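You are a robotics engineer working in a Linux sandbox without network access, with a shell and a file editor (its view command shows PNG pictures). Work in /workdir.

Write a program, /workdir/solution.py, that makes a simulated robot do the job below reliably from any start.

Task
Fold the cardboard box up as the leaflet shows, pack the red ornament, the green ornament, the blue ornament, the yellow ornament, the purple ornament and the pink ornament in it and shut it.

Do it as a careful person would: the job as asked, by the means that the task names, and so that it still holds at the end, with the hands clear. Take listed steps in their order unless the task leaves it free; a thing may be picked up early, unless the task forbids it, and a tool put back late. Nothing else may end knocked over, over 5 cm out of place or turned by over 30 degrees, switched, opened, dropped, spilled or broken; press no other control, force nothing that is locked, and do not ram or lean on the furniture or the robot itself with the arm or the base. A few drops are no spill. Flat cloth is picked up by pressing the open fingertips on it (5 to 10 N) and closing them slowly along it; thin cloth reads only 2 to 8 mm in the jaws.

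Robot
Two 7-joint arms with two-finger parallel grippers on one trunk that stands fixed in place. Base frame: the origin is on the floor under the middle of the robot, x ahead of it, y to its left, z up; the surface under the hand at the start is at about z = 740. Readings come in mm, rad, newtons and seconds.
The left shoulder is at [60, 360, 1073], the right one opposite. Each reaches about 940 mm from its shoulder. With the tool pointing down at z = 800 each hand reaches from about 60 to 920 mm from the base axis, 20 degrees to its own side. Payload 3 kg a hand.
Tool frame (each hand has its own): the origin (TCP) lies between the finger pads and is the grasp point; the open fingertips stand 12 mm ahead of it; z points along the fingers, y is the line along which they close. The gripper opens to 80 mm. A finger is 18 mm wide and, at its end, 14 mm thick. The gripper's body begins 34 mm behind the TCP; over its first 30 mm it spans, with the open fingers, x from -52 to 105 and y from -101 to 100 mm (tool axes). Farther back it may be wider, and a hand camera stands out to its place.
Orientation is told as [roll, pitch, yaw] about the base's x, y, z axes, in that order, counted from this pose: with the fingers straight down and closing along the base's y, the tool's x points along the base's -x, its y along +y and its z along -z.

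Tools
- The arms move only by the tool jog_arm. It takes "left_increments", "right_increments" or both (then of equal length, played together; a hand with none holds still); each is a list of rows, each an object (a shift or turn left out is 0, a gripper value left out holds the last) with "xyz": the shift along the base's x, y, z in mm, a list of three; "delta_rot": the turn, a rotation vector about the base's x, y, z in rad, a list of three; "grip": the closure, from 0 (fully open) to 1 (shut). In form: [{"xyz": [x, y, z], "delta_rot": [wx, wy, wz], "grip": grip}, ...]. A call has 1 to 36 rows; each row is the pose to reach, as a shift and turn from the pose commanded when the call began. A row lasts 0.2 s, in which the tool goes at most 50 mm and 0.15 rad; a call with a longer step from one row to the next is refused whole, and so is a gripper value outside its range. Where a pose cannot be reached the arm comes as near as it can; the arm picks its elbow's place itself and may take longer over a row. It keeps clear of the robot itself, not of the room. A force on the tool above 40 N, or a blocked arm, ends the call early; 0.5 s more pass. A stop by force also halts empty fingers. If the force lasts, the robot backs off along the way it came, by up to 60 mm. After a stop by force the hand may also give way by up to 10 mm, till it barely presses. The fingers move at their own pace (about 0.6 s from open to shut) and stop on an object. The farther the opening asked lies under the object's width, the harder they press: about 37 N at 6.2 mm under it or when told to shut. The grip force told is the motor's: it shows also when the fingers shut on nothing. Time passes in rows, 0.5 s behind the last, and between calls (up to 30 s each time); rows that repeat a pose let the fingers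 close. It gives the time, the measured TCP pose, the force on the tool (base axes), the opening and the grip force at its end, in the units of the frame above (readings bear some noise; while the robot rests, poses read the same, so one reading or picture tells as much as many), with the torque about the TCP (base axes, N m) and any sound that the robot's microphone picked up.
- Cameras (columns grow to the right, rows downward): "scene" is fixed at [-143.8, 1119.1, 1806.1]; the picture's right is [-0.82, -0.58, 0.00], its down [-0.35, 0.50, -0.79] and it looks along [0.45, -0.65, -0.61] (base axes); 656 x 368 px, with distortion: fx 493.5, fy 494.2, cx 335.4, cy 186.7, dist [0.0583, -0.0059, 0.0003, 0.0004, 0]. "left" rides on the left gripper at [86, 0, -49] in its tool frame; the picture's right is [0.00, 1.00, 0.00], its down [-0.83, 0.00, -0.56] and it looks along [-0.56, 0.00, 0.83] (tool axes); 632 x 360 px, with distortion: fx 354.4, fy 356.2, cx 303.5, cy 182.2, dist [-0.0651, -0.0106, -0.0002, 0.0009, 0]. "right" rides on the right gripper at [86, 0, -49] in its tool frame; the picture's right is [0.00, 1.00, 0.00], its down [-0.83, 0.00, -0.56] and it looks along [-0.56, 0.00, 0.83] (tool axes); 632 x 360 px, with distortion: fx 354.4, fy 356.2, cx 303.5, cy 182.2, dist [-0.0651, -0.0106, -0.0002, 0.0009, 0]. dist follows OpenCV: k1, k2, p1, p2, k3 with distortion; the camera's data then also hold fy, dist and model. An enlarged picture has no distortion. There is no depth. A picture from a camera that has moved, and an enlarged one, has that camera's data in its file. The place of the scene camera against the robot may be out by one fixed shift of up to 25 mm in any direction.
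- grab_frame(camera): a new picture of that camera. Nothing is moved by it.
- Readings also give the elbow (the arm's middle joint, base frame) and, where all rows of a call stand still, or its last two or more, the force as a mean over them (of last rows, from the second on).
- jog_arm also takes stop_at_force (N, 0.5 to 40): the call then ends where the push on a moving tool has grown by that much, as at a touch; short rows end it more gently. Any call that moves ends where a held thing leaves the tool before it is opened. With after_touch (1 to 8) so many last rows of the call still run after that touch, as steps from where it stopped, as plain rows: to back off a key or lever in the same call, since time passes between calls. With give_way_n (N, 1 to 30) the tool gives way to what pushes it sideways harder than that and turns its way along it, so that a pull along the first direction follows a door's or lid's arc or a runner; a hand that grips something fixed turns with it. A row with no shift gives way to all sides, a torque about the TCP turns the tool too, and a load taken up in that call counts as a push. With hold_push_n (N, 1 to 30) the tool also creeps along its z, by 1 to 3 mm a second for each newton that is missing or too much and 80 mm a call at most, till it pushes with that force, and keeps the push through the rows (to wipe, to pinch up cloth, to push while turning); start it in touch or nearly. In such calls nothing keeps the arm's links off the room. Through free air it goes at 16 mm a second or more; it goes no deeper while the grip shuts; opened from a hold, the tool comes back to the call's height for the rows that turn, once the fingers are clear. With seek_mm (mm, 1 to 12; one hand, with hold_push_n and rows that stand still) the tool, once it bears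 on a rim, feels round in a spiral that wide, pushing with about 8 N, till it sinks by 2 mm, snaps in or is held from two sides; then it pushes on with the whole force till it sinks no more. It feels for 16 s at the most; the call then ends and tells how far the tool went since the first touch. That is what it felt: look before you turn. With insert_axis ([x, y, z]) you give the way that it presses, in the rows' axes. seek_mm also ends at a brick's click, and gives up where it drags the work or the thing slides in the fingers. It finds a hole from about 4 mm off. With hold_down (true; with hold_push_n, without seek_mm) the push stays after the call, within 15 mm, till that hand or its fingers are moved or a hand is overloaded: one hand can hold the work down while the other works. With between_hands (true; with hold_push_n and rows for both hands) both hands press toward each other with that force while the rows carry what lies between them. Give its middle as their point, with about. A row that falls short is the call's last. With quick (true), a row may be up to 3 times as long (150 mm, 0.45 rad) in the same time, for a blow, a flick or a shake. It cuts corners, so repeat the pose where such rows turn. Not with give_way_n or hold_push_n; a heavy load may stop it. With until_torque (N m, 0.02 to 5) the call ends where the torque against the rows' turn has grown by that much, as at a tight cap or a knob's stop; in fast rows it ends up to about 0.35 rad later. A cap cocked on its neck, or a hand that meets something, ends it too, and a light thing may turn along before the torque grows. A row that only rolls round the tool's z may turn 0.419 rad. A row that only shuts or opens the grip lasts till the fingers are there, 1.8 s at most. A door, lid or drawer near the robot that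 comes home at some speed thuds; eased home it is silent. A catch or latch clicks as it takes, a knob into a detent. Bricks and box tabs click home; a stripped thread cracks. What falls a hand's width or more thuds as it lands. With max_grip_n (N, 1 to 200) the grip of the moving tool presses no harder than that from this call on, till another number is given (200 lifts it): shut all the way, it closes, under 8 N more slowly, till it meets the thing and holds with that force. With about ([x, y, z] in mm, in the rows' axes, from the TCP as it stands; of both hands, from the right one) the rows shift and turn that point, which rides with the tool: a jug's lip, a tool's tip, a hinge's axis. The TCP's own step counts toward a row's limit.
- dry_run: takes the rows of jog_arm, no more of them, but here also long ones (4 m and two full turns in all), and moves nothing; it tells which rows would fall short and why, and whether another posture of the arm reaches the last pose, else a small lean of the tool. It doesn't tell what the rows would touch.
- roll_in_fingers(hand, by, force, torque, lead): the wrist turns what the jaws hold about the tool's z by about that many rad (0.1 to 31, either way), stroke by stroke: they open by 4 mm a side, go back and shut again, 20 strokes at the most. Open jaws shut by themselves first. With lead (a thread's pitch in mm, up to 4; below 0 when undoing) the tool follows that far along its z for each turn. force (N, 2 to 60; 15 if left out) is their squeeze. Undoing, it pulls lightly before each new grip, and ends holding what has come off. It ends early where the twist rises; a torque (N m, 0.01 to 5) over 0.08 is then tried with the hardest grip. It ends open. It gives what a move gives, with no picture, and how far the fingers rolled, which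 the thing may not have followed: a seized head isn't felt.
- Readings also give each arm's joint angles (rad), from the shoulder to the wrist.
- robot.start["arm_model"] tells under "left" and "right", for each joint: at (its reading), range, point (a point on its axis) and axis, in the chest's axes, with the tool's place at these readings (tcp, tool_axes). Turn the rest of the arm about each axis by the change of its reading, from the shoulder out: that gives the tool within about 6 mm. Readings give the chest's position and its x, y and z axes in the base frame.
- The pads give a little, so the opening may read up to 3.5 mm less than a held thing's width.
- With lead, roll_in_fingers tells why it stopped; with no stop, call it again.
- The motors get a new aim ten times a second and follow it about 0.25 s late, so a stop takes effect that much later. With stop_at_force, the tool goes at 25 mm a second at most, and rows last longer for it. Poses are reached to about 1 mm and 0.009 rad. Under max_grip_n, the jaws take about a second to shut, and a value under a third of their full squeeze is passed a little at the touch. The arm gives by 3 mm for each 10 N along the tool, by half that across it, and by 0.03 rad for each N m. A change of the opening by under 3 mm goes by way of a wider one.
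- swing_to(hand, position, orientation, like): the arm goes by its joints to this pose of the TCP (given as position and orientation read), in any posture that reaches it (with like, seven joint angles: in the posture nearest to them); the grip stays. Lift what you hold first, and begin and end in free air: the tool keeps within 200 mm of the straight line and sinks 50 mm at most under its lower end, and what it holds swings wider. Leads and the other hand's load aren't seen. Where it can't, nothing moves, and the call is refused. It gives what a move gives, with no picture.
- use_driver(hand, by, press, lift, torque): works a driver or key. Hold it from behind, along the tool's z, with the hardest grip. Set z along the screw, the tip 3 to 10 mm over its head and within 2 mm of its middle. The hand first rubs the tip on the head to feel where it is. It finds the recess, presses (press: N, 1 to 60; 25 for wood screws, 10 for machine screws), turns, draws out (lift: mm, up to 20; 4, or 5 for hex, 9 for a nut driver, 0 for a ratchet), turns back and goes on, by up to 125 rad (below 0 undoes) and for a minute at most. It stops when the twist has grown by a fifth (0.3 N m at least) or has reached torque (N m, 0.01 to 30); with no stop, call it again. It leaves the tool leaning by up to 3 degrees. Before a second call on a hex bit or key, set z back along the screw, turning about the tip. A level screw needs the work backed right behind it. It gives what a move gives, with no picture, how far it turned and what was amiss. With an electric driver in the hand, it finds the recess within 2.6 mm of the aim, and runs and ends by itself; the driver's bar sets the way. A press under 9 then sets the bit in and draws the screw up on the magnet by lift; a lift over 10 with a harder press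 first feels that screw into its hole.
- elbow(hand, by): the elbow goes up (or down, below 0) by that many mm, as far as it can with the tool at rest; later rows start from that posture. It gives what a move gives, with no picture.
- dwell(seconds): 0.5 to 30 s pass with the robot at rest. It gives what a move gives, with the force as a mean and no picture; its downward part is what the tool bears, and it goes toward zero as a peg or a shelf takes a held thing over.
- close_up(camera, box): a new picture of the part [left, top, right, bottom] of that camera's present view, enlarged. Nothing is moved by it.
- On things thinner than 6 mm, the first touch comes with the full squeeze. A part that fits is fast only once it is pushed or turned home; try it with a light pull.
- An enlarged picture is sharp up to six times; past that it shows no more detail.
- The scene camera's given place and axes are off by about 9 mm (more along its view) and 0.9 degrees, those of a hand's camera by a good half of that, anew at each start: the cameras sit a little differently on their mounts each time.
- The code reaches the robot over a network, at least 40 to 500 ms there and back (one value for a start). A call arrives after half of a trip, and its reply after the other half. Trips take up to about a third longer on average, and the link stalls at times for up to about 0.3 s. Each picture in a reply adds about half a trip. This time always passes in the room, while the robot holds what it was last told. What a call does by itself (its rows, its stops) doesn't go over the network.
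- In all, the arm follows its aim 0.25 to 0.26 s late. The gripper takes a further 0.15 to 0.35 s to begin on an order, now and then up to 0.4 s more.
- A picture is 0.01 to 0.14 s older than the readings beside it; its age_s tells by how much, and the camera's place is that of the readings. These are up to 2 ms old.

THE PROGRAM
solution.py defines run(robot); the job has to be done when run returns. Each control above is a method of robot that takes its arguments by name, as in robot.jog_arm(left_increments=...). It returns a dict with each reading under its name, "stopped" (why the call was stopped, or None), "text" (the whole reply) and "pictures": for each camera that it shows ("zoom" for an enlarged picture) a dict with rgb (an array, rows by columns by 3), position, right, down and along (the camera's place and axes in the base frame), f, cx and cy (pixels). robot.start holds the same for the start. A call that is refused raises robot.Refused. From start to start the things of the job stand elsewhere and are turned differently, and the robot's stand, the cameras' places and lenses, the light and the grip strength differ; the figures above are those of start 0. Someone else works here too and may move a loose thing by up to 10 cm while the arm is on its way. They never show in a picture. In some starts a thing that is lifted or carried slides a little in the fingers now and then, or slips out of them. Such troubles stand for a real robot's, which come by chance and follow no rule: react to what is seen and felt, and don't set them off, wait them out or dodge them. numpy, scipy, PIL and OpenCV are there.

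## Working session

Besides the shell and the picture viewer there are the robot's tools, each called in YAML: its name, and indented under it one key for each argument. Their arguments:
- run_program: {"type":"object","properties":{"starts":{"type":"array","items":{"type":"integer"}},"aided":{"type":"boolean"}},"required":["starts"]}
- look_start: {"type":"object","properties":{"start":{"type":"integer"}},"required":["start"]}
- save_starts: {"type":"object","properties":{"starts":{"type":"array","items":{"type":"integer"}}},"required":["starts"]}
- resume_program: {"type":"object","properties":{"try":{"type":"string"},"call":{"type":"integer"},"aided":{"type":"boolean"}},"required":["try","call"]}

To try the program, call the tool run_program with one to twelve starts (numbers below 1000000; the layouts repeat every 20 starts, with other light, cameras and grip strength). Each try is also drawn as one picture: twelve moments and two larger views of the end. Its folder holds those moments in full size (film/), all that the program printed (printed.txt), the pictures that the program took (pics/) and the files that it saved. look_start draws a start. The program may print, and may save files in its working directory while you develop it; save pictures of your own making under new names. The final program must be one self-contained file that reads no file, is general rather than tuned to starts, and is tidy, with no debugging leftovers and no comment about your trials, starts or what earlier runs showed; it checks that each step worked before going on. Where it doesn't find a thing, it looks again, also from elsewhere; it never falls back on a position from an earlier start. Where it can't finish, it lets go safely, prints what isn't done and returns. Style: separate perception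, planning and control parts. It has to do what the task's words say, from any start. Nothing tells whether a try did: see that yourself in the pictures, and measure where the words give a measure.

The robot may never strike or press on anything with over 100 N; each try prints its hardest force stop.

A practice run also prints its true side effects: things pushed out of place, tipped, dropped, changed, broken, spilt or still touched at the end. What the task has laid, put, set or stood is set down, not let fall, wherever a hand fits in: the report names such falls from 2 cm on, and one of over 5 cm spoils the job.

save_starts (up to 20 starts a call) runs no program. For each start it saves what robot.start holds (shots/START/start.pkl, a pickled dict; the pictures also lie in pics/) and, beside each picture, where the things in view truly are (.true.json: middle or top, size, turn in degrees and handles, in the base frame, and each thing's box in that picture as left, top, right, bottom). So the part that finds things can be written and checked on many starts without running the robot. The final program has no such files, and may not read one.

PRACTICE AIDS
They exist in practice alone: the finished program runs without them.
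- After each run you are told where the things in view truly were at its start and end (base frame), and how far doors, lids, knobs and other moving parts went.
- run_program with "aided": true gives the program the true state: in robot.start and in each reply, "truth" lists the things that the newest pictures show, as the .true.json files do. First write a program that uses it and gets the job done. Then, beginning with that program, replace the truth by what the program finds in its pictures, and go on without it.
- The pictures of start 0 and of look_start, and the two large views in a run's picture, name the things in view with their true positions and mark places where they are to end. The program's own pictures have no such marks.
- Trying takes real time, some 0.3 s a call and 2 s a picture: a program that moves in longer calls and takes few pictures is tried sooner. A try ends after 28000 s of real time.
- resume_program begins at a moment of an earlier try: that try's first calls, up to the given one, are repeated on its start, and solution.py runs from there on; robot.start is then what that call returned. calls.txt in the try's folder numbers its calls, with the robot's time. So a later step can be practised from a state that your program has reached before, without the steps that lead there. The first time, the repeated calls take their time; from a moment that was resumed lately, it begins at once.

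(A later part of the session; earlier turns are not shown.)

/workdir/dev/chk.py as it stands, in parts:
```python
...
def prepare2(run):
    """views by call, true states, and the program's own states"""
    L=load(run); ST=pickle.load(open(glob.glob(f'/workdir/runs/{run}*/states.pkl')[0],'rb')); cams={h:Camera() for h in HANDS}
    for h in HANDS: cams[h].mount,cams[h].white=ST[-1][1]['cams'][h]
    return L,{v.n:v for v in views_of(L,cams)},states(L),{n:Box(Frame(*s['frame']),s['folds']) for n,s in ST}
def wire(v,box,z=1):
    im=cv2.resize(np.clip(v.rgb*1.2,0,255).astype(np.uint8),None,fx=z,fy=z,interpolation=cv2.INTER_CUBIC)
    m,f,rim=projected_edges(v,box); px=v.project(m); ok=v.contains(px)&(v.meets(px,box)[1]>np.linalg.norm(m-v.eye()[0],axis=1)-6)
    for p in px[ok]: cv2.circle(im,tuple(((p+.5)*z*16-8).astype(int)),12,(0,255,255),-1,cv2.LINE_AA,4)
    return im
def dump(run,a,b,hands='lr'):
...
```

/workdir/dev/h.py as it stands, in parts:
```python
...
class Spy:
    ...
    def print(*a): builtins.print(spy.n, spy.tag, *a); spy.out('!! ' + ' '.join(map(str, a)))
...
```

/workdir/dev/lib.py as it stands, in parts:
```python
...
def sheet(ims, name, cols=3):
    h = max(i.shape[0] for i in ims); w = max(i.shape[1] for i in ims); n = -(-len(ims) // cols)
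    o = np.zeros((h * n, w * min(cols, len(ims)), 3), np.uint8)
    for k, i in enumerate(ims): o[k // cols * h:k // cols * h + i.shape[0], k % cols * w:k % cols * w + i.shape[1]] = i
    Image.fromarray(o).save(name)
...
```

run_program:
  starts: [0,2,3,4,7,9]
  aided: true

```text
start 0: the program ran to its end; ended at 276 s after 166 calls; force stops 4, the hardest at 47 N; side effects: ornament box is still touched; ornament box roll is still touched; ornament box inner is still touched; ornament box lid is still touched; picture: runs/070_start0/film.png
truly, at the start (base frame, mm): cardboard box middle [513.0, 139.0, 741.0], turned -89.0 degrees; red ornament middle [434.0, -52.0, 754.0], turned -90.0 degrees; cardboard box inside top [515.0, 139.0, 743.0], turned -89.0 degrees; green ornament middle [434.0, -128.0, 754.0], turned -73.0 degrees; blue ornament middle [510.0, -52.0, 754.0], turned -56.0 degrees; yellow ornament middle [510.0, -128.0, 754.0], turned -39.0 degrees; purple ornament middle [586.0, -52.0, 754.0], turned -22.0 degrees; pink ornament middle [586.0, -128.0, 754.0], turned -5.0 degrees; cardboard box left side middle [512.0, 245.0, 741.0], turned to 0.0 degrees (shut 90.0, open 0.0); cardboard box left front ear middle [422.0, 244.0, 741.0], turned to 0.0 degrees (shut 90.0, open 0.0); cardboard box left back ear middle [600.0, 246.0, 741.0], turned to 0.0 degrees (shut 90.0, open 0.0); blue t-shirt middle [477.0, -310.0, 766.0]; cardboard box front wall middle [424.0, 138.0, 741.0], turned to -0.0 degrees (shut 90.0, open 0.0); cardboard box back wall middle [602.0, 140.0, 741.0], turned to -0.0 degrees (shut 90.0, open 0.0); cardboard box wall top middle [402.0, 138.0, 741.0], turned to -0.0 degrees (shut 90.0, open 0.0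); folded red t-shirt middle [713.0, -272.0, 770.0], turned -89.0 degrees
truly, at the end (base frame, mm): cardboard box middle [526.0, 136.0, 741.0], turned -87.0 degrees; red ornament middle [434.0, -52.0, 754.0], turned -90.0 degrees; cardboard box inside top [528.0, 136.0, 743.0], turned -87.0 degrees; green ornament middle [434.0, -128.0, 754.0], turned -73.0 degrees; blue ornament middle [510.0, -52.0, 754.0], turned -56.0 degrees; purple ornament middle [586.0, -52.0, 754.0], turned -22.0 degrees; cardboard box inner wall middle [465.0, 133.0, 781.0], turned to 39.4 degrees (shut 90.0, open 0.0); cardboard box wall top middle [443.0, 132.0, 779.0], turned to 75.8 degrees (shut 90.0, open 0.0); cardboard box left back ear middle [606.0, 238.0, 761.0], turned to -33.4 degrees (shut 90.0, open 0.0); cardboard box front wall middle [449.0, 132.0, 759.0], turned to 64.7 degrees (shut 90.0, open 0.0); cardboard box back wall middle [615.0, 140.0, 741.0], turned to 0.0 degrees (shut 90.0, open 0.0); cardboard box right front ear middle [463.0, 71.0, 761.0], turned to 90.3 degrees (shut 90.0, open 0.0); cardboard box left front ear middle [457.0, 195.0, 760.0], turned to 88.6 degrees (shut 90.0, open 0.0); cardboard box left side middle [522.0, 222.0, 761.0], turned to 91.4 degrees (shut 90.0, open 0.0); cardboard box left lid wing middle [696.0, 240.0, 742.0], turned to 0.3 degrees (shut 90.0, open 0.0); cardboard box lid middle [698.0, 144.0, 741.0], turned to -0.0 degrees (shut 90.0, open 0.0)
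truly, parts that move: cardboard box left side turns from 90 (shut) to 0 (open) degrees: 0 at the start, 0 to 160.6 on the way, 91.4 at the end; cardboard box left front ear turns from 90 (shut) to 0 (open) degrees: 0 at the start, -70.9 to 157.1 on the way, 88.6 at the end; cardboard box left back ear turns from 90 (shut) to 0 (open) degrees: 0 at the start, -71.3 to 0.2 on the way, -33.4 at the end; cardboard box front wall turns from 90 (shut) to 0 (open) degrees: -0 at the start, -0 to 90.8 on the way, 64.7 at the end; cardboard box back wall turns from 90 (shut) to 0 (open) degrees: -0 at the start, -0.2 to 0.2 on the way, 0 at the end; cardboard box wall top turns from 90 (shut) to 0 (open) degrees: -0 at the start, -0.9 to 98.7 on the way, 75.8 at the end; cardboard box inner wall turns from 90 (shut) to 0 (open) degrees: 0 at the start, -0.6 to 112.9 on the way, 39.4 at the end; cardboard box right side turns from 90 (shut) to 0 (open) degrees: 0 at the start, 0 to 154.4 on the way, 89.8 at the end
105 roll_front Try 1: the tabs did not click home.
118 roll_front Try 2: the arm was stopped: stopped in row 13 (right hand): the force on the tool passed its limit at 46 N (the readings are from after the stop); the commanded pose is now the measured one.
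134 roll_front Try 3: the arm was stopped: stopped in row 13 (right hand): the force on the tool passed its limit at 45 N (the readings are from after the stop); the commanded pose is now the measured one.
150 roll_front Try 4: the arm was stopped: stopped in row 13 (right hand): the force on the tool passed its limit at 47 N (the readings are from after the stop); the commanded pose is now the measured one.
166 roll_front Try 5: the arm was stopped: stopped in row 13 (right hand): the force on the tool passed its limit at 47 N (the readings are from after the stop); the commanded pose is now the measured one.
166 roll_front TROUBLE it went wrong 5 times

start 2: the program ran to its end; ended at 211 s after 109 calls; force stops 0; side effects: ornament box lid is still touched; picture: runs/070_start2/film.png
truly, at the start (base frame, mm): cardboard box middle [386.0, 134.0, 741.0], turned -72.0 degrees; red ornament middle [334.0, -52.0, 754.0], turned -90.0 degrees; cardboard box inside top [388.0, 135.0, 743.0], turned -72.0 degrees; green ornament middle [334.0, -128.0, 754.0], turned -73.0 degrees; blue ornament middle [410.0, -52.0, 754.0], turned -56.0 degrees; yellow ornament middle [410.0, -128.0, 754.0], turned -39.0 degrees; purple ornament middle [486.0, -52.0, 754.0], turned -22.0 degrees; pink ornament middle [486.0, -128.0, 754.0], turned -5.0 degrees; folded red t-shirt middle [613.0, -272.0, 770.0], turned -89.0 degrees; folded red t-shirt middle [607.0, -268.0, 750.0], turned -91.0 degrees; cardboard box lid middle [550.0, 187.0, 741.0], turned to 0.0 degrees (shut 90.0, open 0.0); cardboard box right lid wing middle [582.0, 96.0, 741.0], turned to 0.0 degrees (shut 90.0, open 0.0); cardboard box back wall middle [470.0, 162.0, 741.0],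 turned to -0.0 degrees (shut 90.0, open 0.0); blue t-shirt middle [377.0, -310.0, 766.0]; cardboard box right back ear middle [502.0, 61.0, 741.0], turned to 0.0 degrees (shut 90.0, open 0.0); cardboard box lid flap middle [625.0, 211.0, 741.0], turned to 0.0 degrees (shut 90.0, open 0.0)
truly, at the end (base frame, mm): cardboard box middle [405.0, 144.0, 742.0], turned -89.0 degrees; red ornament middle [334.0, -52.0, 754.0], turned -90.0 degrees; cardboard box inside top [406.0, 144.0, 743.0], turned -89.0 degrees; blue ornament middle [410.0, -52.0, 754.0], turned -56.0 degrees; purple ornament middle [486.0, -52.0, 754.0], turned -22.0 degrees; pink ornament middle [486.0, -128.0, 754.0], turned -5.0 degrees; cardboard box lid flap middle [656.0, 146.0, 741.0], turned to 0.3 degrees (shut 90.0, open 0.0); cardboard box lid middle [577.0, 145.0, 741.0], turned to -0.0 degrees (shut 90.0, open 0.0); cardboard box left lid wing middle [579.0, 242.0, 741.0], turned to 0.2 degrees (shut 90.0, open 0.0); cardboard box right lid wing middle [580.0, 49.0, 741.0], turned to 0.2 degrees (shut 90.0, open 0.0); cardboard box back wall middle [493.0, 144.0, 741.0], turned to -0.0 degrees (shut 90.0, open 0.0); cardboard box left back ear middle [489.0, 241.0, 761.0], turned to -30.1 degrees (shut 90.0, open 0.0); cardboard box right back ear middle [489.0, 46.0, 762.0], turned to -36.4 degrees (shut 90.0, open 0.0); box leaflet middle [776.0, 75.0, 873.0], turned -94.0 degrees; cardboard box right side middle [405.0, 58.0, 761.0], turned to 93.8 degrees (shut 90.0, open 0.0); cardboard box right front ear middle [320.0, 43.0, 762.0], turned to -36.2 degrees (shut 90.0, open 0.0)
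truly, parts that move: cardboard box lid turns from 90 (shut) to 0 (open) degrees: 0 at the start, 0 to 0 on the way, -0 at the end; cardboard box right lid wing turns from 90 (shut) to 0 (open) degrees: 0 at the start, 0 to 0.2 on the way, 0.2 at the end; cardboard box back wall turns from 90 (shut) to 0 (open) degrees: -0 at the start, -0 to 0.2 on the way, -0 at the end; cardboard box right back ear turns from 90 (shut) to 0 (open) degrees: 0 at the start, -73.5 to 0.5 on the way, -36.4 at the end; cardboard box lid flap turns from 90 (shut) to 0 (open) degrees: 0 at the start, 0 to 0.3 on the way, 0.3 at the end; cardboard box front wall turns from 90 (shut) to 0 (open) degrees: -0 at the start, -0 to 0.1 on the way, 0 at the end; cardboard box wall top turns from 90 (shut) to 0 (open) degrees: -0 at the start, -0 to -0 on the way, -0 at the end; cardboard box inner wall turns from 90 (shut) to 0 (open) degrees: 0 at the start, 0 to 0 on the way, 0 at the end
53 fold_ear left -1 Try 1: the arm was stopped: a place is out of reach.
67 fold_ear left -1 Try 2: the arm was stopped: a place is out of reach.
81 fold_ear left -1 Try 3: the arm was stopped: a place is out of reach.
95 fold_ear left -1 Try 4: the arm was stopped: a place is out of reach.
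109 fold_ear left -1 Try 5: the arm was stopped: a place is out of reach.
109 fold_ear left -1 TROUBLE it went wrong 5 times

start 3: the program ran to its end; ended at 660 s after 405 calls; force stops 5, the hardest at 60 N; side effects: ornament box flap is still touched; ornament box right dust is still touched; ornament box left dust is still touched; picture: runs/070_start3/film.png
truly, at the start (base frame, mm): cardboard box middle [524.0, 150.0, 741.0], turned -96.0 degrees; red ornament middle [423.0, -48.0, 754.0], turned -90.0 degrees; cardboard box inside top [525.0, 150.0, 743.0], turned -96.0 degrees; green ornament middle [423.0, -124.0, 754.0], turned -73.0 degrees; blue ornament middle [499.0, -48.0, 754.0], turned -56.0 degrees; yellow ornament middle [499.0, -124.0, 754.0], turned -39.0 degrees; purple ornament middle [575.0, -48.0, 754.0], turned -22.0 degrees; pink ornament middle [575.0, -124.0, 754.0], turned -5.0 degrees; blue t-shirt middle [477.0, -310.0, 766.0]; grey tray middle [468.0, -310.0, 760.0], turned 90.0 degrees; drying board middle [499.0, -86.0, 743.0], turned -90.0 degrees; folded red t-shirt middle [713.0, -272.0, 770.0], turned -89.0 degrees; folded red t-shirt middle [707.0, -268.0, 750.0], turned -91.0 degrees; cardboard box left side middle [536.0, 256.0, 741.0], turned to 0.0 degrees (shut 90.0, open 0.0); cardboard box left back ear middle [623.0, 245.0, 741.0], turned to 0.0 degrees (shut 90.0, open 0.0); cardboard box back wall middle [612.0, 140.0, 741.0], turned to 0.0 degrees (shut 90.0, open 0.0)
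truly, at the end (base frame, mm): cardboard box middle [477.0, 167.0, 743.0], turned -43.0 degrees; red ornament middle [484.0, 167.0, 753.0], turned -108.0 degrees; cardboard box inside top [478.0, 168.0, 745.0], turned -43.0 degrees; green ornament middle [490.0, 218.0, 752.0], turned -37.0 degrees; blue ornament middle [529.0, 177.0, 754.0], turned -86.0 degrees; yellow ornament middle [436.0, 216.0, 751.0], turned 53.0 degrees; purple ornament middle [429.0, 166.0, 752.0], turned -24.0 degrees; pink ornament middle [512.0, 123.0, 754.0], turned 65.0 degrees; cardboard box right lid wing middle [542.0, 122.0, 820.0], turned to 96.4 degrees (shut 90.0, open 0.0); cardboard box lid flap middle [449.0, 142.0, 867.0], turned to 60.7 degrees (shut 90.0, open 0.0); cardboard box left lid wing middle [422.0, 234.0, 817.0], turned to 82.2 degrees (shut 90.0, open 0.0); cardboard box right side middle [539.0, 108.0, 765.0], turned to 90.1 degrees (shut 90.0, open 0.0); cardboard box lid middle [491.0, 185.0, 827.0], turned to 46.4 degrees (shut 90.0, open 0.0); cardboard box wall top middle [431.0, 119.0, 783.0], turned to 80.8 degrees (shut 90.0, open 0.0); cardboard box left side middle [413.0, 226.0, 761.0], turned to 90.8 degrees (shut 90.0, open 0.0); cardboard box left front ear middle [386.0, 162.0, 761.0], turned to 89.5 degrees (shut 90.0, open 0.0)
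truly, parts that move: cardboard box left side turns from 90 (shut) to 0 (open) degrees: 0 at the start, 0 to 160.1 on the way, 90.8 at the end; cardboard box left back ear turns from 90 (shut) to 0 (open) degrees: 0 at the start, -69.4 to 164.1 on the way, 95 at the end; cardboard box back wall turns from 90 (shut) to 0 (open) degrees: 0 at the start, 0 to 42.8 on the way, 42.8 at the end; cardboard box right back ear turns from 90 (shut) to 0 (open) degrees: 0 at the start, -52.3 to 164.4 on the way, 93.1 at the end; cardboard box right side turns from 90 (shut) to 0 (open) degrees: 0 at the start, 0 to 155.2 on the way, 90.1 at the end; cardboard box right lid wing turns from 90 (shut) to 0 (open) degrees: 0 at the start, -0.1 to 107.8 on the way, 96.4 at the end; cardboard box left front ear turns from 90 (shut) to 0 (open) degrees: -0 at the start, -69.1 to 155.2 on the way, 89.5 at the end; cardboard box right front ear turns from 90 (shut) to 0 (open) degrees: -0 at the start, -51.8 to 159.1 on the way, 89.5 at the end
250 pack_all Try 1: the yellow ornament is not where it was.
317 put_wings_in Try 1: the arm was stopped: stopped in row 7 (left hand): the force on the tool passed its limit at 56 N (the readings are from after the stop); the commanded pose is now the measured one.
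339 put_wings_in Try 2: the arm was stopped: stopped in row 7 (left hand): the force on the tool passed its limit at 54 N (the readings are from after the stop); the commanded pose is now the measured one.
361 put_wings_in Try 3: the arm was stopped: stopped in row 7 (left hand): the force on the tool passed its limit at 60 N (the readings are from after the stop); the commanded pose is now the measured one.
383 put_wings_in Try 4: the arm was stopped: stopped in row 7 (left hand): the force on the tool passed its limit at 44 N (the readings are from after the stop); the commanded pose is now the measured one.
405 put_wings_in Try 5: the arm was stopped: stopped in row 7 (left hand): the force on the tool passed its limit at 42 N (the readings are from after the stop); the commanded pose is now the measured one.
405 put_wings_in TROUBLE it went wrong 5 times

start 4: the program ran to its end; ended at 177 s after 109 calls; force stops 1, the hardest at 40 N; side effects: ornament box lid is still touched; picture: runs/070_start4/film.png
truly, at the start (base frame, mm): cardboard box middle [391.0, 154.0, 741.0], turned -82.0 degrees; red ornament middle [364.0, -40.0, 754.0], turned -84.0 degrees; cardboard box inside top [392.0, 155.0, 743.0], turned -82.0 degrees; green ornament middle [372.0, -116.0, 754.0], turned -67.0 degrees; blue ornament middle [439.0, -32.0, 754.0], turned -50.0 degrees; yellow ornament middle [448.0, -107.0, 754.0], turned -33.0 degrees; purple ornament middle [515.0, -23.0, 754.0], turned -16.0 degrees; pink ornament middle [523.0, -99.0, 754.0], turned 1.0 degrees; cardboard box left lid wing middle [550.0, 274.0, 741.0], turned to 0.0 degrees (shut 90.0, open 0.0); cardboard box lid middle [561.0, 178.0, 741.0], turned to 0.0 degrees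 (shut 90.0, open 0.0); cardboard box left back ear middle [463.0, 272.0, 741.0], turned to 0.0 degrees (shut 90.0, open 0.0); cardboard box back wall middle [479.0, 167.0, 741.0], turned to -0.0 degrees (shut 90.0, open 0.0); blue t-shirt middle [377.0, -310.0, 766.0]; cardboard box lid flap middle [640.0, 190.0, 741.0], turned to 0.0 degrees (shut 90.0, open 0.0); folded red t-shirt middle [613.0, -272.0, 770.0], turned -89.0 degrees; grey tray middle [368.0, -310.0, 760.0], turned 90.0 degrees
truly, at the end (base frame, mm): cardboard box middle [413.0, 159.0, 742.0], turned -89.0 degrees; red ornament middle [364.0, -40.0, 754.0], turned -84.0 degrees; cardboard box inside top [415.0, 159.0, 743.0], turned -89.0 degrees; green ornament middle [372.0, -116.0, 754.0], turned -67.0 degrees; blue ornament middle [439.0, -32.0, 754.0], turned -50.0 degrees; yellow ornament middle [448.0, -107.0, 754.0], turned -33.0 degrees; purple ornament middle [515.0, -23.0, 754.0], turned -16.0 degrees; pink ornament middle [523.0, -99.0, 754.0], turned 1.0 degrees; cardboard box lid flap middle [665.0, 163.0, 741.0], turned to 0.3 degrees (shut 90.0, open 0.0); cardboard box lid middle [586.0, 162.0, 741.0], turned to -0.0 degrees (shut 90.0, open 0.0); cardboard box left lid wing middle [587.0, 258.0, 742.0], turned to 0.4 degrees (shut 90.0, open 0.0); cardboard box right lid wing middle [590.0, 65.0, 741.0], turned to 0.2 degrees (shut 90.0, open 0.0); cardboard box back wall middle [502.0, 160.0, 741.0], turned to -0.0 degrees (shut 90.0, open 0.0); cardboard box left back ear middle [497.0, 257.0, 761.0], turned to -27.7 degrees (shut 90.0, open 0.0); cardboard box right back ear middle [499.0, 62.0, 761.0], turned to -33.3 degrees (shut 90.0, open 0.0); box leaflet middle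 [789.0, 79.0, 873.0], turned -89.0 degrees
truly, parts that move: cardboard box left lid wing turns from 90 (shut) to 0 (open) degrees: 0 at the start, 0 to 0.4 on the way, 0.4 at the end; cardboard box lid turns from 90 (shut) to 0 (open) degrees: 0 at the start, 0 to 0 on the way, -0 at the end; cardboard box left back ear turns from 90 (shut) to 0 (open) degrees: 0 at the start, -60 to 0.3 on the way, -27.7 at the end; cardboard box back wall turns from 90 (shut) to 0 (open) degrees: -0 at the start, -0 to 0.2 on the way, -0 at the end; cardboard box lid flap turns from 90 (shut) to 0 (open) degrees: 0 at the start, 0 to 0.3 on the way, 0.3 at the end; cardboard box front wall turns from 90 (shut) to 0 (open) degrees: -0 at the start, -0 to -0 on the way, -0 at the end; cardboard box wall top turns from 90 (shut) to 0 (open) degrees: -0 at the start, -0 to -0 on the way, -0 at the end; cardboard box inner wall turns from 90 (shut) to 0 (open) degrees: 0 at the start, 0 to 0 on the way, 0 at the end
53 fold_ear left -1 Try 1: the arm was stopped: a place is out of reach.
67 fold_ear left -1 Try 2: the arm was stopped: stopped in row 2 (left hand): the force on the tool passed its limit at 40 N (the readings are from after the stop); the commanded pose is now the measured one.
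81 fold_ear left -1 Try 3: the arm was stopped: a place is out of reach.
95 fold_ear left -1 Try 4: the arm was stopped: a place is out of reach.
109 fold_ear left -1 Try 5: the arm was stopped: a place is out of reach.
109 fold_ear left -1 TROUBLE it went wrong 5 times

start 7: the program ran to its end; ended at 269 s after 140 calls; force stops 1, the hardest at 40 N; side effects: ornament box lid is still touched; picture: runs/070_start7/film.png
truly, at the start (base frame, mm): cardboard box middle [459.0, 135.0, 741.0], turned -80.0 degrees; red ornament middle [410.0, -44.0, 754.0], turned -83.0 degrees; cardboard box inside top [461.0, 135.0, 743.0], turned -80.0 degrees; green ornament middle [419.0, -119.0, 754.0], turned -66.0 degrees; blue ornament middle [485.0, -35.0, 754.0], turned -49.0 degrees; yellow ornament middle [494.0, -110.0, 754.0], turned -32.0 degrees; purple ornament middle [561.0, -26.0, 754.0], turned -15.0 degrees; pink ornament middle [570.0, -102.0, 754.0], turned 2.0 degrees; folded red t-shirt middle [663.0, -272.0, 770.0], turned -89.0 degrees; cardboard box left back ear middle [527.0, 255.0, 741.0], turned to 0.0 degrees (shut 90.0, open 0.0); cardboard box left lid wing middle [614.0, 261.0, 741.0], turned to 0.0 degrees (shut 90.0, open 0.0); folded red t-shirt middle [657.0, -268.0, 750.0], turned -91.0 degrees; blue t-shirt middle [427.0, -310.0, 766.0]; cardboard box left side middle [440.0, 240.0, 741.0], turned to 0.0 degrees (shut 90.0, open 0.0); green t-shirt middle [451.0, 434.0, 766.0]; cardboard box back wall middle [546.0, 151.0, 741.0], turned to -0.0 degrees (shut 90.0, open 0.0)
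truly, at the end (base frame, mm): cardboard box middle [463.0, 100.0, 742.0], turned -85.0 degrees; red ornament middle [410.0, -44.0, 754.0], turned -84.0 degrees; cardboard box inside top [464.0, 100.0, 743.0], turned -85.0 degrees; green ornament middle [418.0, -120.0, 754.0], turned -67.0 degrees; blue ornament middle [485.0, -36.0, 754.0], turned -50.0 degrees; yellow ornament middle [493.0, -112.0, 754.0], turned -33.0 degrees; purple ornament middle [561.0, -28.0, 754.0], turned -16.0 degrees; pink ornament middle [569.0, -104.0, 754.0], turned 1.0 degrees; cardboard box lid flap middle [713.0, 122.0, 742.0], turned to 0.3 degrees (shut 90.0, open 0.0); cardboard box lid middle [634.0, 115.0, 741.0], turned to 0.0 degrees (shut 90.0, open 0.0); cardboard box right lid wing middle [645.0, 19.0, 742.0], turned to 0.6 degrees (shut 90.0, open 0.0); cardboard box left lid wing middle [628.0, 212.0, 742.0], turned to 0.3 degrees (shut 90.0, open 0.0); cardboard box back wall middle [551.0, 108.0, 742.0], turned to -0.0 degrees (shut 90.0, open 0.0); cardboard box left back ear middle [537.0, 205.0, 762.0], turned to -37.7 degrees (shut 90.0, open 0.0); cardboard box right back ear middle [553.0, 8.0, 762.0], turned to -42.3 degrees (shut 90.0, open 0.0); box leaflet middle [834.0, 65.0, 873.0], turned -90.0 degrees
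truly, parts that move: cardboard box left back ear turns from 90 (shut) to 0 (open) degrees: 0 at the start, -72.8 to 0.2 on the way, -37.7 at the end; cardboard box left lid wing turns from 90 (shut) to 0 (open) degrees: 0 at the start, 0 to 0.3 on the way, 0.3 at the end; cardboard box left side turns from 90 (shut) to 0 (open) degrees: 0 at the start, 0 to 160.7 on the way, 95 at the end; cardboard box back wall turns from 90 (shut) to 0 (open) degrees: -0 at the start, -0 to 0.1 on the way, -0 at the end; cardboard box inner wall turns from 90 (shut) to 0 (open) degrees: 0 at the start, 0 to 0 on the way, 0 at the end; cardboard box wall top turns from 90 (shut) to 0 (open) degrees: -0 at the start, -0 to -0 on the way, -0 at the end; cardboard box front wall turns from 90 (shut) to 0 (open) degrees: -0 at the start, -0 to 0.2 on the way, 0.2 at the end; cardboard box right front ear turns from 90 (shut) to 0 (open) degrees: 0 at the start, -74.8 to 0.1 on the way, -41.9 at the end
45 crease_sides Try 1: the left side stands at 79 degrees.
67 crease_sides Try 2: the right side stands at 71 degrees.
97 fold_ear left -1 Try 1: the arm was stopped: a place is out of reach.
111 fold_ear left -1 Try 2: the arm was stopped: a place is out of reach.
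125 fold_ear left -1 Try 3: the arm was stopped: a place is out of reach.
139 fold_ear left -1 Try 4: the arm was stopped: a place is out of reach.
140 fold_ear left -1 Try 5: the arm was stopped: stopped in row 2 (left hand): the force on the tool passed its limit at 40 N (the readings are from after the stop); the commanded pose is now the measured one.
140 fold_ear left -1 TROUBLE it went wrong 5 times

start 9: the program ran to its end; ended at 214 s after 109 calls; force stops 0; side effects: ornament box lid is still touched; picture: runs/070_start9/film.png
truly, at the start (base frame, mm): cardboard box middle [432.0, 150.0, 741.0], turned -78.0 degrees; red ornament middle [419.0, -43.0, 754.0], turned -91.0 degrees; cardboard box inside top [433.0, 150.0, 743.0], turned -78.0 degrees; green ornament middle [418.0, -119.0, 754.0], turned -74.0 degrees; blue ornament middle [495.0, -44.0, 754.0], turned -57.0 degrees; yellow ornament middle [494.0, -120.0, 754.0], turned -40.0 degrees; purple ornament middle [571.0, -45.0, 754.0], turned -23.0 degrees; pink ornament middle [570.0, -121.0, 754.0], turned -6.0 degrees; cardboard box back wall middle [519.0, 168.0, 741.0], turned to -0.0 degrees (shut 90.0, open 0.0); blue t-shirt middle [427.0, -310.0, 766.0]; folded red t-shirt middle [663.0, -272.0, 770.0], turned -89.0 degrees; cardboard box lid middle [600.0, 185.0, 741.0], turned to 0.0 degrees (shut 90.0, open 0.0); folded red t-shirt middle [657.0, -268.0, 750.0], turned -91.0 degrees; cardboard box left back ear middle [496.0, 271.0, 741.0], turned to 0.0 degrees (shut 90.0, open 0.0); grey tray middle [418.0, -310.0, 760.0], turned 90.0 degrees; cardboard box left lid wing middle [583.0, 280.0, 741.0], turned to 0.0 degrees (shut 90.0, open 0.0)
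truly, at the end (base frame, mm): cardboard box middle [458.0, 158.0, 742.0], turned -89.0 degrees; red ornament middle [419.0, -43.0, 754.0], turned -91.0 degrees; cardboard box inside top [460.0, 158.0, 743.0], turned -89.0 degrees; blue ornament middle [495.0, -44.0, 754.0], turned -57.0 degrees; purple ornament middle [571.0, -45.0, 754.0], turned -23.0 degrees; pink ornament middle [570.0, -121.0, 754.0], turned -6.0 degrees; cardboard box lid flap middle [710.0, 163.0, 741.0], turned to 0.3 degrees (shut 90.0, open 0.0); cardboard box lid middle [631.0, 161.0, 741.0], turned to -0.0 degrees (shut 90.0, open 0.0); cardboard box left lid wing middle [631.0, 258.0, 741.0], turned to 0.2 degrees (shut 90.0, open 0.0); cardboard box right lid wing middle [635.0, 65.0, 742.0], turned to 0.5 degrees (shut 90.0, open 0.0); cardboard box back wall middle [547.0, 159.0, 741.0], turned to -0.0 degrees (shut 90.0, open 0.0); cardboard box right back ear middle [548.0, 67.0, 761.0], turned to -14.0 degrees (shut 90.0, open 0.0); cardboard box left back ear middle [539.0, 258.0, 762.0], turned to -38.8 degrees (shut 90.0, open 0.0); box leaflet middle [834.0, 65.0, 873.0], turned -90.0 degrees; cardboard box right side middle [460.0, 70.0, 761.0], turned to 88.0 degrees (shut 90.0, open 0.0); cardboard box left side middle [457.0, 242.0, 761.0], turned to 94.8 degrees (shut 90.0, open 0.0)
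truly, parts that move: cardboard box back wall turns from 90 (shut) to 0 (open) degrees: -0 at the start, -0 to 0.1 on the way, -0 at the end; cardboard box lid turns from 90 (shut) to 0 (open) degrees: 0 at the start, 0 to 0 on the way, -0 at the end; cardboard box left back ear turns from 90 (shut) to 0 (open) degrees: 0 at the start, -75.1 to 0.3 on the way, -38.8 at the end; cardboard box left lid wing turns from 90 (shut) to 0 (open) degrees: 0 at the start, 0 to 0.2 on the way, 0.2 at the end; cardboard box right side turns from 90 (shut) to 0 (open) degrees: 0 at the start, 0 to 150 on the way, 88 at the end; cardboard box right back ear turns from 90 (shut) to 0 (open) degrees: 0 at the start, -34.1 to 0.2 on the way, -14 at the end; cardboard box right front ear turns from 90 (shut) to 0 (open) degrees: 0 at the start, -33.5 to 0.1 on the way, -13.7 at the end; cardboard box left side turns from 90 (shut) to 0 (open) degrees: 0 at the start, 0 to 161.4 on the way, 94.8 at the end
53 fold_ear left -1 Try 1: the arm was stopped: a place is out of reach.
67 fold_ear left -1 Try 2: the arm was stopped: a place is out of reach.
81 fold_ear left -1 Try 3: the arm was stopped: a place is out of reach.
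95 fold_ear left -1 Try 4: the arm was stopped: a place is out of reach.
109 fold_ear left -1 Try 5: the arm was stopped: a place is out of reach.
109 fold_ear left -1 TROUBLE it went wrong 5 times
```

```bash
cd /workdir; for s in 2 7; do echo "--- $s"; cat runs/070_start$s/dev.txt | cut -c1-230 | head -24; done; grep -h "#" runs/070_start{4,9}/dev.txt | cut -c1-200 | sort | uniq | head -6; echo; cut -c1-200 runs/070_start0/dev.txt | head -48
```

```text
--- 2
== survey
== square_up
 11   14s check found 0.94 err [1.4 0.6] -0.2
 18   30s look lr  found 1.00 err [0.8 0.8] -0.4
== lift_sides
 21   33s check found 0.99 err [1.  0.3] -0.4
 28   48s look lr ls 25/26 rs 25/26 found 0.87 err [0.8 0.6] -0.4
== crease_sides
 31   52s check found 0.82 err [ 0.8 -0.2] -0.4
 45   80s look lr ls 93/92 rs 94/94 lfe -29/-30 lbe -30/-30 rfe -36/-36 rbe -37/-36 found 1.00 err [0.9 1.3] -0.4
== fold_ear left -1
 49   93s check found 1.00 err [1.1 1.3] -0.4
  # 53 right hand out of reach, approached as far as the arm can: row 1 (row 1: the arm would meet the other arm; short by 21.0 mm and 0.0 rad)
!! Try 1: the arm was stopped: a place is out of reach.
 59  112s look lr lfe -29/-30 found 0.99 err [1.1 0.8] -0.4
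 63  120s check found 0.99 err [1.2 1.1] -0.4
  # 67 right hand out of reach, approached as far as the arm can: row 1 (row 1: the arm would meet the other arm; short by 18.0 mm and 0.0 rad)
!! Try 2: the arm was stopped: a place is out of reach.
 73  139s look lr lfe -29/-30 found 1.00 err [0.6 0.4] -0.4
 77  148s check found 0.97 err [0.6 0.7] -0.4
  # 81 right hand out of reach, approached as far as the arm can: row 1 (row 1: the arm would meet the other arm; short by 20.0 mm and 0.0 rad)
!! Try 3: the arm was stopped: a place is out of reach.
 87  166s look lr lfe -29/-30 found 1.00 err [1.2 1.3] -0.4
 91  174s check found 0.94 err [1.3 1.7] -0.5
--- 7
== survey
== square_up
 11   14s check found 0.94 err [-0.4  0.1] 0.2
 18   28s look lr  found 0.99 err [-0.1  0.5] 0.1
== lift_sides
 21   31s check found 1.00 err [-0.1  0.1] 0.1
 28   47s look lr ls 26/26 rs 19/26 found 0.81 err [-0.4  0.3] 0.2
== crease_sides
 31   51s check found 0.76 err [-0.4  0.3] 0.2
 45   77s look lr ls 79/80 rs 77/95 lfe -1/-5? lbe 0/-1 rfe -42/-38 rbe -38/-38 found 0.82 err [-0.3  0. ] -0.2
!! Try 1: the left side stands at 79 degrees.
 50   87s look lr ls 80/80 rs 96/95 lfe 0/-1 lbe -1/-1 rfe -38/-38 rbe -39/-38 found 0.89 err [-0.4  0.3] -0.2
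 53   94s check found 0.96 err [-0.4  0.1] -0.3
 67  123s look lr ls 91/91 rs 71/96 lfe -24/-25 lbe -26/-26 rfe -41/-42 rbe -32/-42 found 0.85 err [-0.4  0.4] 0.0
!! Try 2: the right side stands at 71 degrees.
 72  132s look lr ls 91/91 rs 96/96 lfe -24/-25 lbe -26/-26 rfe -41/-42 rbe -42/-42 found 0.88 err [-0.5  0.5] 0.0
 75  140s check found 0.94 err [-0.5  0.4] -0.0
 89  166s look lr ls 96/95 rs 95/96 lfe -37/-38 lbe -38/-38 rfe -41/-42 rbe -41/-42 found 0.88 err [-0.7 -0.2] -0.1
== fold_ear left -1
 93  178s check found 0.92 err [-0.5  0.1] -0.2
  # 97 right hand out of reach, approached as far as the arm can: row 1 (row 1: the arm would meet the other arm; short by 26.0 mm and 0.017 rad)
!! Try 1: the arm was stopped: a place is out of reach.
103  196s look lr lfe -36/-38 found 0.88 err [-0.7  0.2] -0.1
107  205s check found 0.92 err [-0.4  0.6] -0.2
  # 109 right hand out of reach, approached as far as the arm can: row 1 (row 1: the arm would meet the other arm; short by 20.0 mm and 0.0 rad)
  # 109 right hand out of reach, approached as far as the arm can: row 1 (row 1: the arm would meet the other arm; short by 29.0 mm and 0.017 rad)
  # 53 right hand out of reach, approached as far as the arm can: row 1 (row 1: the arm would meet the other arm; short by 23.0 mm and 0.017 rad)
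  # 53 right hand out of reach, approached as far as the arm can: row 1 (row 1: the arm would meet the other arm; short by 26.0 mm and 0.017 rad)
  # 67 right hand out of reach, approached as far as the arm can: row 1 (row 1: the arm would meet the other arm; short by 20.0 mm and 0.0 rad)
  # 67 right hand out of reach, approached as far as the arm can: row 1 (row 1: the arm would meet the other arm; short by 20.0 mm and 0.0 rad) | stopped in row 2 (left hand): the force on the tool pa

== survey
== square_up
 11   11s check found 0.99 err [-0.2  0.1] -0.5
 18   23s look lr  found 1.00 err [-0.1  0.4] 0.0
== lift_sides
 21   24s check found 1.00 err [-0.2  0.1] -0.1
 28   38s look lr ls 26/26 rs 25/26 found 0.83 err [-0.   0.3] -0.5
== crease_sides
 31   42s check found 0.77 err [0.  0.1] -0.5
 45   64s look lr ls 93/92 rs 87/90 lfe -33/-33 lbe -34/-34 rfe -19/-22 rbe -21/-22 found 0.95 err [-0.1  0.2] -0.5
== fold_ear left -1
 48   72s check found 0.87 err [-0.  -0.6] -0.3
 59   97s look l lfe 90/91? ls 93/92 found 1.00 err [ 0.  -0.4] -0.4
== fold_ear right -1
 64  102s look lr  found 1.00 err [-0.4 -0.2] 0.5
 67  105s check found 0.98 err [-0.4 -0.2] 0.4
 78  130s look r rfe 89/90? rs 91/90 found 0.99 err [0.  0.9] 0.4
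== lift_front
 89  149s look r fw 14/16? found 0.96 err [-1.1  0.5] -0.3
== roll_front
105  177s look lr  found 0.57 err [-19.3   0.3] 0.2
!! Try 1: the tabs did not click home.
110  181s look lr fw 64/55? wt 75/50? iw 8/58 found 0.63 err [-9.   0.1] 0.2
113  185s check found 0.63 err [-5.5  0.4] 0.1
  # 118 stopped in row 13 (right hand): the force on the tool passed its limit at 46 N (the readings are from after the stop); the commanded pose is now the measured one
!! Try 2: the arm was stopped: stopped in row 13 (right hand): the force on the tool passed its limit at 46 N (the readings are from after the stop); the commanded pose is now the measured one.
126  206s look lr fw 42/47? wt 94/56? iw 9/52 found 0.91 err [-0.2  0.2] 0.2
129  211s check found 0.89 err [-0.1  0.4] 0.2
  # 134 stopped in row 13 (right hand): the force on the tool passed its limit at 45 N (the readings are from after the stop); the commanded pose is now the measured one
!! Try 3: the arm was stopped: stopped in row 13 (right hand): the force on the tool passed its limit at 45 N (the readings are from after the stop); the commanded pose is now the measured one.
142  232s look lr fw 48/52? wt 91/56? iw 5/41 found 0.91 err [0.6 0.5] -0.1
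145  237s check found 0.91 err [0.8 0.8] -0.1
  # 150 stopped in row 13 (right hand): the force on the tool passed its limit at 47 N (the readings are from after the stop); the commanded pose is now the measured one
!! Try 4: the arm was stopped: stopped in row 13 (right hand): the force on the tool passed its limit at 47 N (the readings are from after the stop); the commanded pose is now the measured one.
158  258s look lr fw 49/52? wt 90/56? iw 5/41 found 0.94 err [-0.  0.] -0.2
161  262s check found 0.87 err [-0.1  0.2] -0.3
  # 166 stopped in row 13 (right hand): the force on the tool passed its limit at 47 N (the readings are from after the stop); the commanded pose is now the measured one
!! Try 5: the arm was stopped: stopped in row 13 (right hand): the force on the tool passed its limit at 47 N (the readings are from after the stop); the commanded pose is now the measured one.
!! TROUBLE it went wrong 5 times
```

```bash
cd /workdir && cut -c1-200 runs/070_start3/dev.txt | grep -v "^!! Try.*arm was" | sed -n '1,200p' | grep -v "check found 0.[89]" | head -90
```

```text
== survey
== square_up
 18   24s look lr  found 0.99 err [ 0.4 -0.2] -0.3
== lift_sides
 28   39s look lr ls 25/26 rs 25/25 found 0.84 err [ 1.  -0.2] -0.5
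== crease_sides
 31   42s check found 0.78 err [ 0.3 -1.4] -0.6
 45   65s look lr ls 92/92 rs 88/90 lfe -31/-32 lbe -33/-32 rfe -21/-23 rbe -23/-23 found 0.99 err [ 0.7 -0.8] -0.5
== fold_ear left -1
 59   97s look l lfe 89/90? ls 92/92 found 1.00 err [ 0.6 -0.6] -0.4
== fold_ear right -1
 64  101s look lr  found 0.97 err [ 0.7 -0.4] -0.5
 78  129s look r rfe 90/92? rs 91/90 found 0.99 err [0.1 0.2] -0.4
== lift_front
 89  147s look r fw 15/16? found 0.96 err [0.  0.1] -0.3
== roll_front
  # 95 stopped in row 3 (right hand): the held thing left the tool; the commanded pose is now the measured one
  # 100 heard: click, click
106  176s look lr  found 0.98 err [ 0.3 -0.7] 0.4
== fold_ear left 1
118  196s look l lbe 102/96? ls 93/91 found 0.97 err [ 1.4 -0.8] 0.4
== fold_ear right 1
124  202s look lr  found 0.99 err [ 1.1 -0.4] 0.3
136  222s look r rbe 102/96? rs 91/90 found 1.00 err [0.9 0.1] 0.3
== raise_back
142  229s look lr  found 1.00 err [ 1.1 -0.2] 0.4
152  238s look r  found 1.00 err [0.7 0.9] -0.3
159  255s look r bw 43/0? l 1/12? found 0.93 err [ 1.3 -0.1] -0.0
== bend_by_grip right right wing
165  261s look lr  found 0.94 err [ 1.5 -0.7] -0.2
177  283s look r rw 51/51? bw 43/0? l 1/5? found 0.94 err [0.4 0. ] -0.1
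== bend_by_grip left left wing
183  290s look lr  found 0.94 err [ 0.8 -0.9] -0.1
195  312s look l lw 51/51? bw 43/0? l 0/5? found 0.94 err [ 1.7 -0.9] -0.3
== bend_by_grip left flap
201  328s look l f 53/54? bw 41/0? l 2/2? found 0.97 err [ 0.7 -0.4] -0.4
== pack_all
209  339s look lr  found 0.98 err [ 0.8 -0.2] -0.2
212 orn red [-0.2  0.2 -0. ] gre [-0.9  1.1 -0. ] blu [-0.4  0.7 -0. ] yel [-0.8  0.7 -0. ] pur [-0.4  0.2 -0. ] pin [-0.7  0.5  0. ] | 
214 orn red [0.2 1.4 1.3] gre [-0.6  2.6  2.4] blu [0.2 1.3 0.5] yel [-1.   2.1  1.3]
224 orn red [0.9 0.6 2.1]
226 orn gre [-0.5  1.3  1.6] yel [-0.7  1.2  0.8]
236 orn red [0.2 0.9 2.5] gre [0.3 0.5 1.4]
238 orn blu [0.  1.2 1.2] yel [-0.9  2.4  2.5] pur [-0.9  0.8  1.3]
248 orn red [ 1.7 -0.3  2.4] gre [ 1.5 -1.   2.3] blu [1.6 0.3 1.4]
250 orn yel [12.5 -2.3  0.1] pin [-1.8  0.6  1.6]
!! Try 1: the yellow ornament is not where it was.
257  409s look lr  found 0.98 err [ 0.5 -0. ] -0.2
263  413s look lr  found 0.97 err [ 0.4 -0.2] -0.2
265 orn yel [-0.5  0.   1.7] pin [0.6 0.9 0. ]
275 orn red [-1.1  0.6  1.7] gre [-1.   0.1  1.6] yel [-0.2  0.6  1.4]
277 orn pur [-0.   0.8  1.5] pin [-1.1  2.1  2.9]
287 orn red [1.1 0.7 0.9] gre [1.4 0.2 0.6] yel [0.8 0.4 1.6] pur [1.5 0.2 1.2]
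289 orn pin [-0.7  0.5  2.2]
299 orn red [ 0.3  1.6 -0.5] gre [ 0.5  1.1 -0.2] blu [-0.3  1.1  0.4] pur [ 0.5  1.  -0.2] pin [-0.5 -0.4  1.9]
303  471s look lr  found 0.98 err [ 0.7 -0.4] -0.1
304 orn red [-0.9  0.1 -0.2] gre [-0.4 -0.1 -0.2] blu [-0.8  0.6 -0.2] yel [-0.2  0.5 -0.2] pur [-0.5 -0.1 -0.2] pin [-0.9  0.  -0.2] | [ 1 -8] [39 18] [ 37 -37] [ 7 55] [-29  27] [-10 -55]
== put_wings_in
309  477s look lr bw 42/43? l 2/0 lw 53/51 rw 52/51 f 52/54 found 0.96 err [0.5 0. ] -0.2
312  485s check found 0.74 err [3.4 1. ] -0.3
  # 317 stopped in row 7 (left hand): the force on the tool passed its limit at 56 N (the readings are from after the stop); the commanded pose is now the measured one
326  509s look lr bw 48/43? l 18/20 lw 52/51 rw 59/57 f 93/54 found 0.94 err [ 0.4 -0.2] -0.4
331  516s look lr bw 46/43? l 19/20 lw 52/51 rw 59/57 f 94/54 found 0.95 err [-0.1 -0.3] -0.4
334  524s check found 0.66 err [2.4 1.3] -0.5
  # 339 stopped in row 7 (left hand): the force on the tool passed its limit at 54 N (the readings are from after the stop); the commanded pose is now the measured one
348  549s look lr bw 46/43? l 21/21 lw 52/51 rw 58/60 f 87/54 found 0.93 err [-0.1 -1.1] -0.1
353  556s look lr bw 45/43? l 23/21 lw 52/51 rw 62/60 f 91/54 found 0.92 err [-0.3 -1.1] -0.1
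356  564s check found 0.65 err [2.5 0.5] -0.1
  # 361 stopped in row 7 (left hand): the force on the tool passed its limit at 60 N (the readings are from after the stop); the commanded pose is now the measured one
370  589s look lr bw 47/43? l 22/22 lw 53/51 rw 63/62 f 91/54 found 0.92 err [-0.1 -0.9] -0.5
375  597s look lr bw 49/43? l 19/22 lw 52/51 rw 86/62 f 89/54 found 0.82 err [ 0.1 -0.6] -0.6
378  605s check found 0.64 err [2.4 0.3] -0.7
  # 383 stopped in row 7 (left hand): the force on the tool passed its limit at 44 N (the readings are from after the stop); the commanded pose is now the measured one
392  629s look lr bw 50/43? l 18/22 lw 52/51 rw 88/62 f 95/54 found 0.81 err [-0.5 -0.2] -0.5
397  637s look lr bw 51/43? l 17/22 lw 50/51 rw 88/62 f 92/54 found 0.82 err [ 0.1 -0.4] -0.5
  # 405 stopped in row 7 (left hand): the force on the tool passed its limit at 42 N (the readings are from after the stop); the commanded pose is now the measured one
!! TROUBLE it went wrong 5 times
```

```bash
cd /workdir && cat > /tmp/t7.py <<'E'
exec(open('/workdir/dev/chk.py').read())
dump('070_start0',89,104,'r'); print(); dump('070_start3',89,101,'r'); print(); dump('070_start3',309,320,'lr')
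L,Vs,S,E=prepare2('070_start3')
for n in (212,238,250,265):
    t=Vs[n].truth.get('yellow ornament'); print(n,t and t['centre'])
sheet([np.uint8(Vs[n].rgb) for n in (250,265)]+[wire(Vs[n],S[n]) for n in (311,312)],cols=2)
E
timeout 400 python3 /tmp/t7.py | cut -c1-190
```

```text
90 jog r23  | r [-104.3   -9.5   60.2] o43.3 F[-1  1  1] iw6 lbe-34 wt7 fw82 rfe90 ls92 
91 jog r19  | r [-56.6 -10.3  21.2] o44.3 F[1 1 5] wt98 fw91 iw14 lbe-34 rfe93 lfe92 ls92 
92 jog l2  | r [-56.8 -10.4  21. ] o44.1 F[2 1 5] wt99 fw91 iw14 rfe92 lbe-34 lfe92 rs91 
93 jog l3  | r [-55.5 -10.4  21. ] o44.0 F[3 0 3] wt98 fw91 iw14 rfe91 lfe92 rs91 ls92 lbe-34 
94 jog r5  | r [-55.  -10.9  21. ] o32.7 F[1 0 4] iw32 wt98 fw91 rfe90 lfe91 rs91 ls92 lbe-34 
95 jog r3  | r [-60.5 -11.3  14.9] o30.2 F[ 0  0 -1] iw87 fw85 wt61 rfe89 lfe89 rs90 ls92 lbe-34 
96 jog r4  | r [-66.1 -10.9  12.8] o9.2 F[-1  0  2] fw91 iw110 wt70 rfe90 lfe90 rs90 ls92 lbe-34 
97 jog r4  | r [-65.6 -10.8  11.3] o9.5 F[ 0 -1  0] fw90 iw113 wt67 rfe90 lfe90 rs90 ls91 lbe-34 
98 jog r4  | r [-65.6 -10.9  11. ] o9.1 F[1 1 0] fw90 iw113 wt67 rfe90 lfe90 rs90 ls91 lbe-34 
99 jog r6  | r [-66.3 -10.4   6.8] o9.1 F[0 0 1] fw90 iw113 wt67 rfe90 lfe90 rs90 ls91 lbe-34 
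100 jog r2  | r [-68.1 -10.8  10. ] o40.2 F[-1  0  0] fw55 iw65 wt56 rfe88 lfe89 rs90 ls91 lbe-34 
101 jog l7r7  | r [   1.9 -113.3  221. ] o79.8 F[ 0 -1  0] ls91 rs90 lbe-34 rfe88 lfe89 rbe-22 iw58 wt50 
102 swi   | r [   1.8 -113.3  220.9] o79.8 F[0 0 0] rs90 ls91 rfe88 rbe-22 lbe-34 iw58 lfe89 wt50 
103 swi   | r [  -0.8 -112.9  223.1] o79.8 F[0 0 0] rs90 ls91 rfe88 lbe-34 rbe-22 iw58 lfe89 wt50 

90 jog r23  | r [-103.   -11.    60.1] o43.8 F[-2  1 -2] iw6 lbe-32 wt7 fw84 rfe92 ls92 
91 jog r19  | r [-55.7 -10.8  20.5] o44.1 F[ 2 -2  5] wt98 fw90 iw15 lbe-32 rfe92 lfe90 ls92 
92 jog l2  | r [-55.1 -10.6  20.2] o44.1 F[2 0 4] wt98 fw90 iw16 rfe91 lbe-32 lfe90 rs90 
93 jog l3  | r [-55.2 -10.5  20. ] o44.1 F[0 1 4] wt98 fw90 iw15 rfe91 lfe90 rs90 ls92 lbe-32 
94 jog r5  | r [-56.3 -10.7  19.3] o28.3 F[0 0 3] iw38 wt98 fw90 rfe90 lfe90 rs90 ls92 lbe-32 
95 jog r3  | r [-59.1  -9.7  17.4] o26.9 F[-1  0  1] iw49 wt98 fw91 rfe90 lfe90 rs90 ls92 lbe-32 stopped in row 3 (right hand): the held thing left
96 jog r1  | r [-59.3 -10.1  17.1] o27.2 F[-1  0  4] iw50 wt98 fw91 rfe90 lfe90 rs90 ls92 lbe-32 
97 jog r4  | r [-67.  -10.1  16.4] o10.2 F[-3 -2 10] iw110 fw91 wt70 rfe90 lfe90 rs90 ls91 lbe-32 
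98 jog r4  | r [-66.4  -9.5  16.4] o9.0 F[3 2 7] iw113 fw90 wt67 rfe90 lfe90 rs90 ls91 lbe-32 
99 jog r4  | r [-65.8 -11.1  14.8] o9.1 F[0 0 5] iw103 fw90 wt77 rfe90 lfe90 rs90 ls91 lbe-32 
100 jog r6  | r [-66.2 -11.8  10.3] o9.2 F[ 0 -1  8] iw99 fw90 wt82 rfe90 lfe90 rs90 ls91 lbe-32 
101 jog r2  | r [-67.8 -13.1  11.3] o40.5 F[1 1 0] fw89 iw97 wt82 rfe90 lfe90 rs90 ls91 lbe-32 

310 jog l13r13  | l [213.1  75.  194.6] o80.0 F[-1  0  0] | r [-93.4  -0.  106. ] o79.7 F[1 1 0] wt81 fw89 iw98 lf54 rfe90 lfe90 llw51 rs90 
313 jog l6r6  | l [213.8  74.6 124.3] o80.0 F[0 0 1] | r [-80.   -0.2  21.4] o79.7 F[-1  0  0] fw89 wt81 iw98 rfe90 lfe90 lf54 llw51 
314 jog l16  | l [ -9.4  70.6 126.5] o80.1 F[ 0 -1  2] | r [-79.9  -0.3  21.5] o79.7 F[0 0 0] fw89 wt81 iw98 llw51 lfe90 rfe90 lf54 l37 
315 jog r20  | l [ -9.2  70.8 126.8] o80.1 F[-1  0  0] | r [  -4.4 -119.8  102.8] o4.2 F[1 0 0] rlw51 llw51 lf54 l36 rs90 ls91 rbe95 rfe90 
316 jog l10r10  | l [-12.6  48.3 126.4] o80.1 F[0 4 2] | r [-14.5 -86.2 103. ] o0.0 F[ 1 -4  0] rlw105 lf54 llw86 l37 rs90 rfe90 ls91 rbe95 
317 jog l11r11  | l [-23.4  51.7 115. ] o80.1 F[-1  1  5] | r [-31.2 -83.4  80.3] o0.0 F[-1 -2 -2] rlw99 lf58 llw84 rs90 rfe90 l45 wt81 ls91 stopped in row 7 (left hand): the force on the to
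318 jog l2  | l [-23.8  51.  114.8] o80.1 F[1 2 4] | r [-31.5 -83.7  80.4] o0.0 F[ 0 -2 -2] rlw99 lf58 llw83 rs90 rfe90 l45 wt81 ls91 
319 jog l1  | l [-14.   57.7 147.6] o80.0 F[0 0 0] | r [-28.4 -91.5  82.4] o0.0 F[-1 -1  1] rlw68 lf55 rs90 llw51 rfe90 l36 wt81 rbe95 
320 jog r2  | l [-14.2  57.2 147.6] o80.0 F[1 1 0] | r [-28.4 -92.5  81.9] o8.0 F[-1  1  1] rlw65 lf55 rs90 llw51 rfe90 l38 wt81 rbe95 
212 [499.0, -124.0, 754.0]
238 [499.0, -124.0, 754.0]
250 [419.0, -95.0, 754.0]
265 [419.0, -94.0, 754.0]
```

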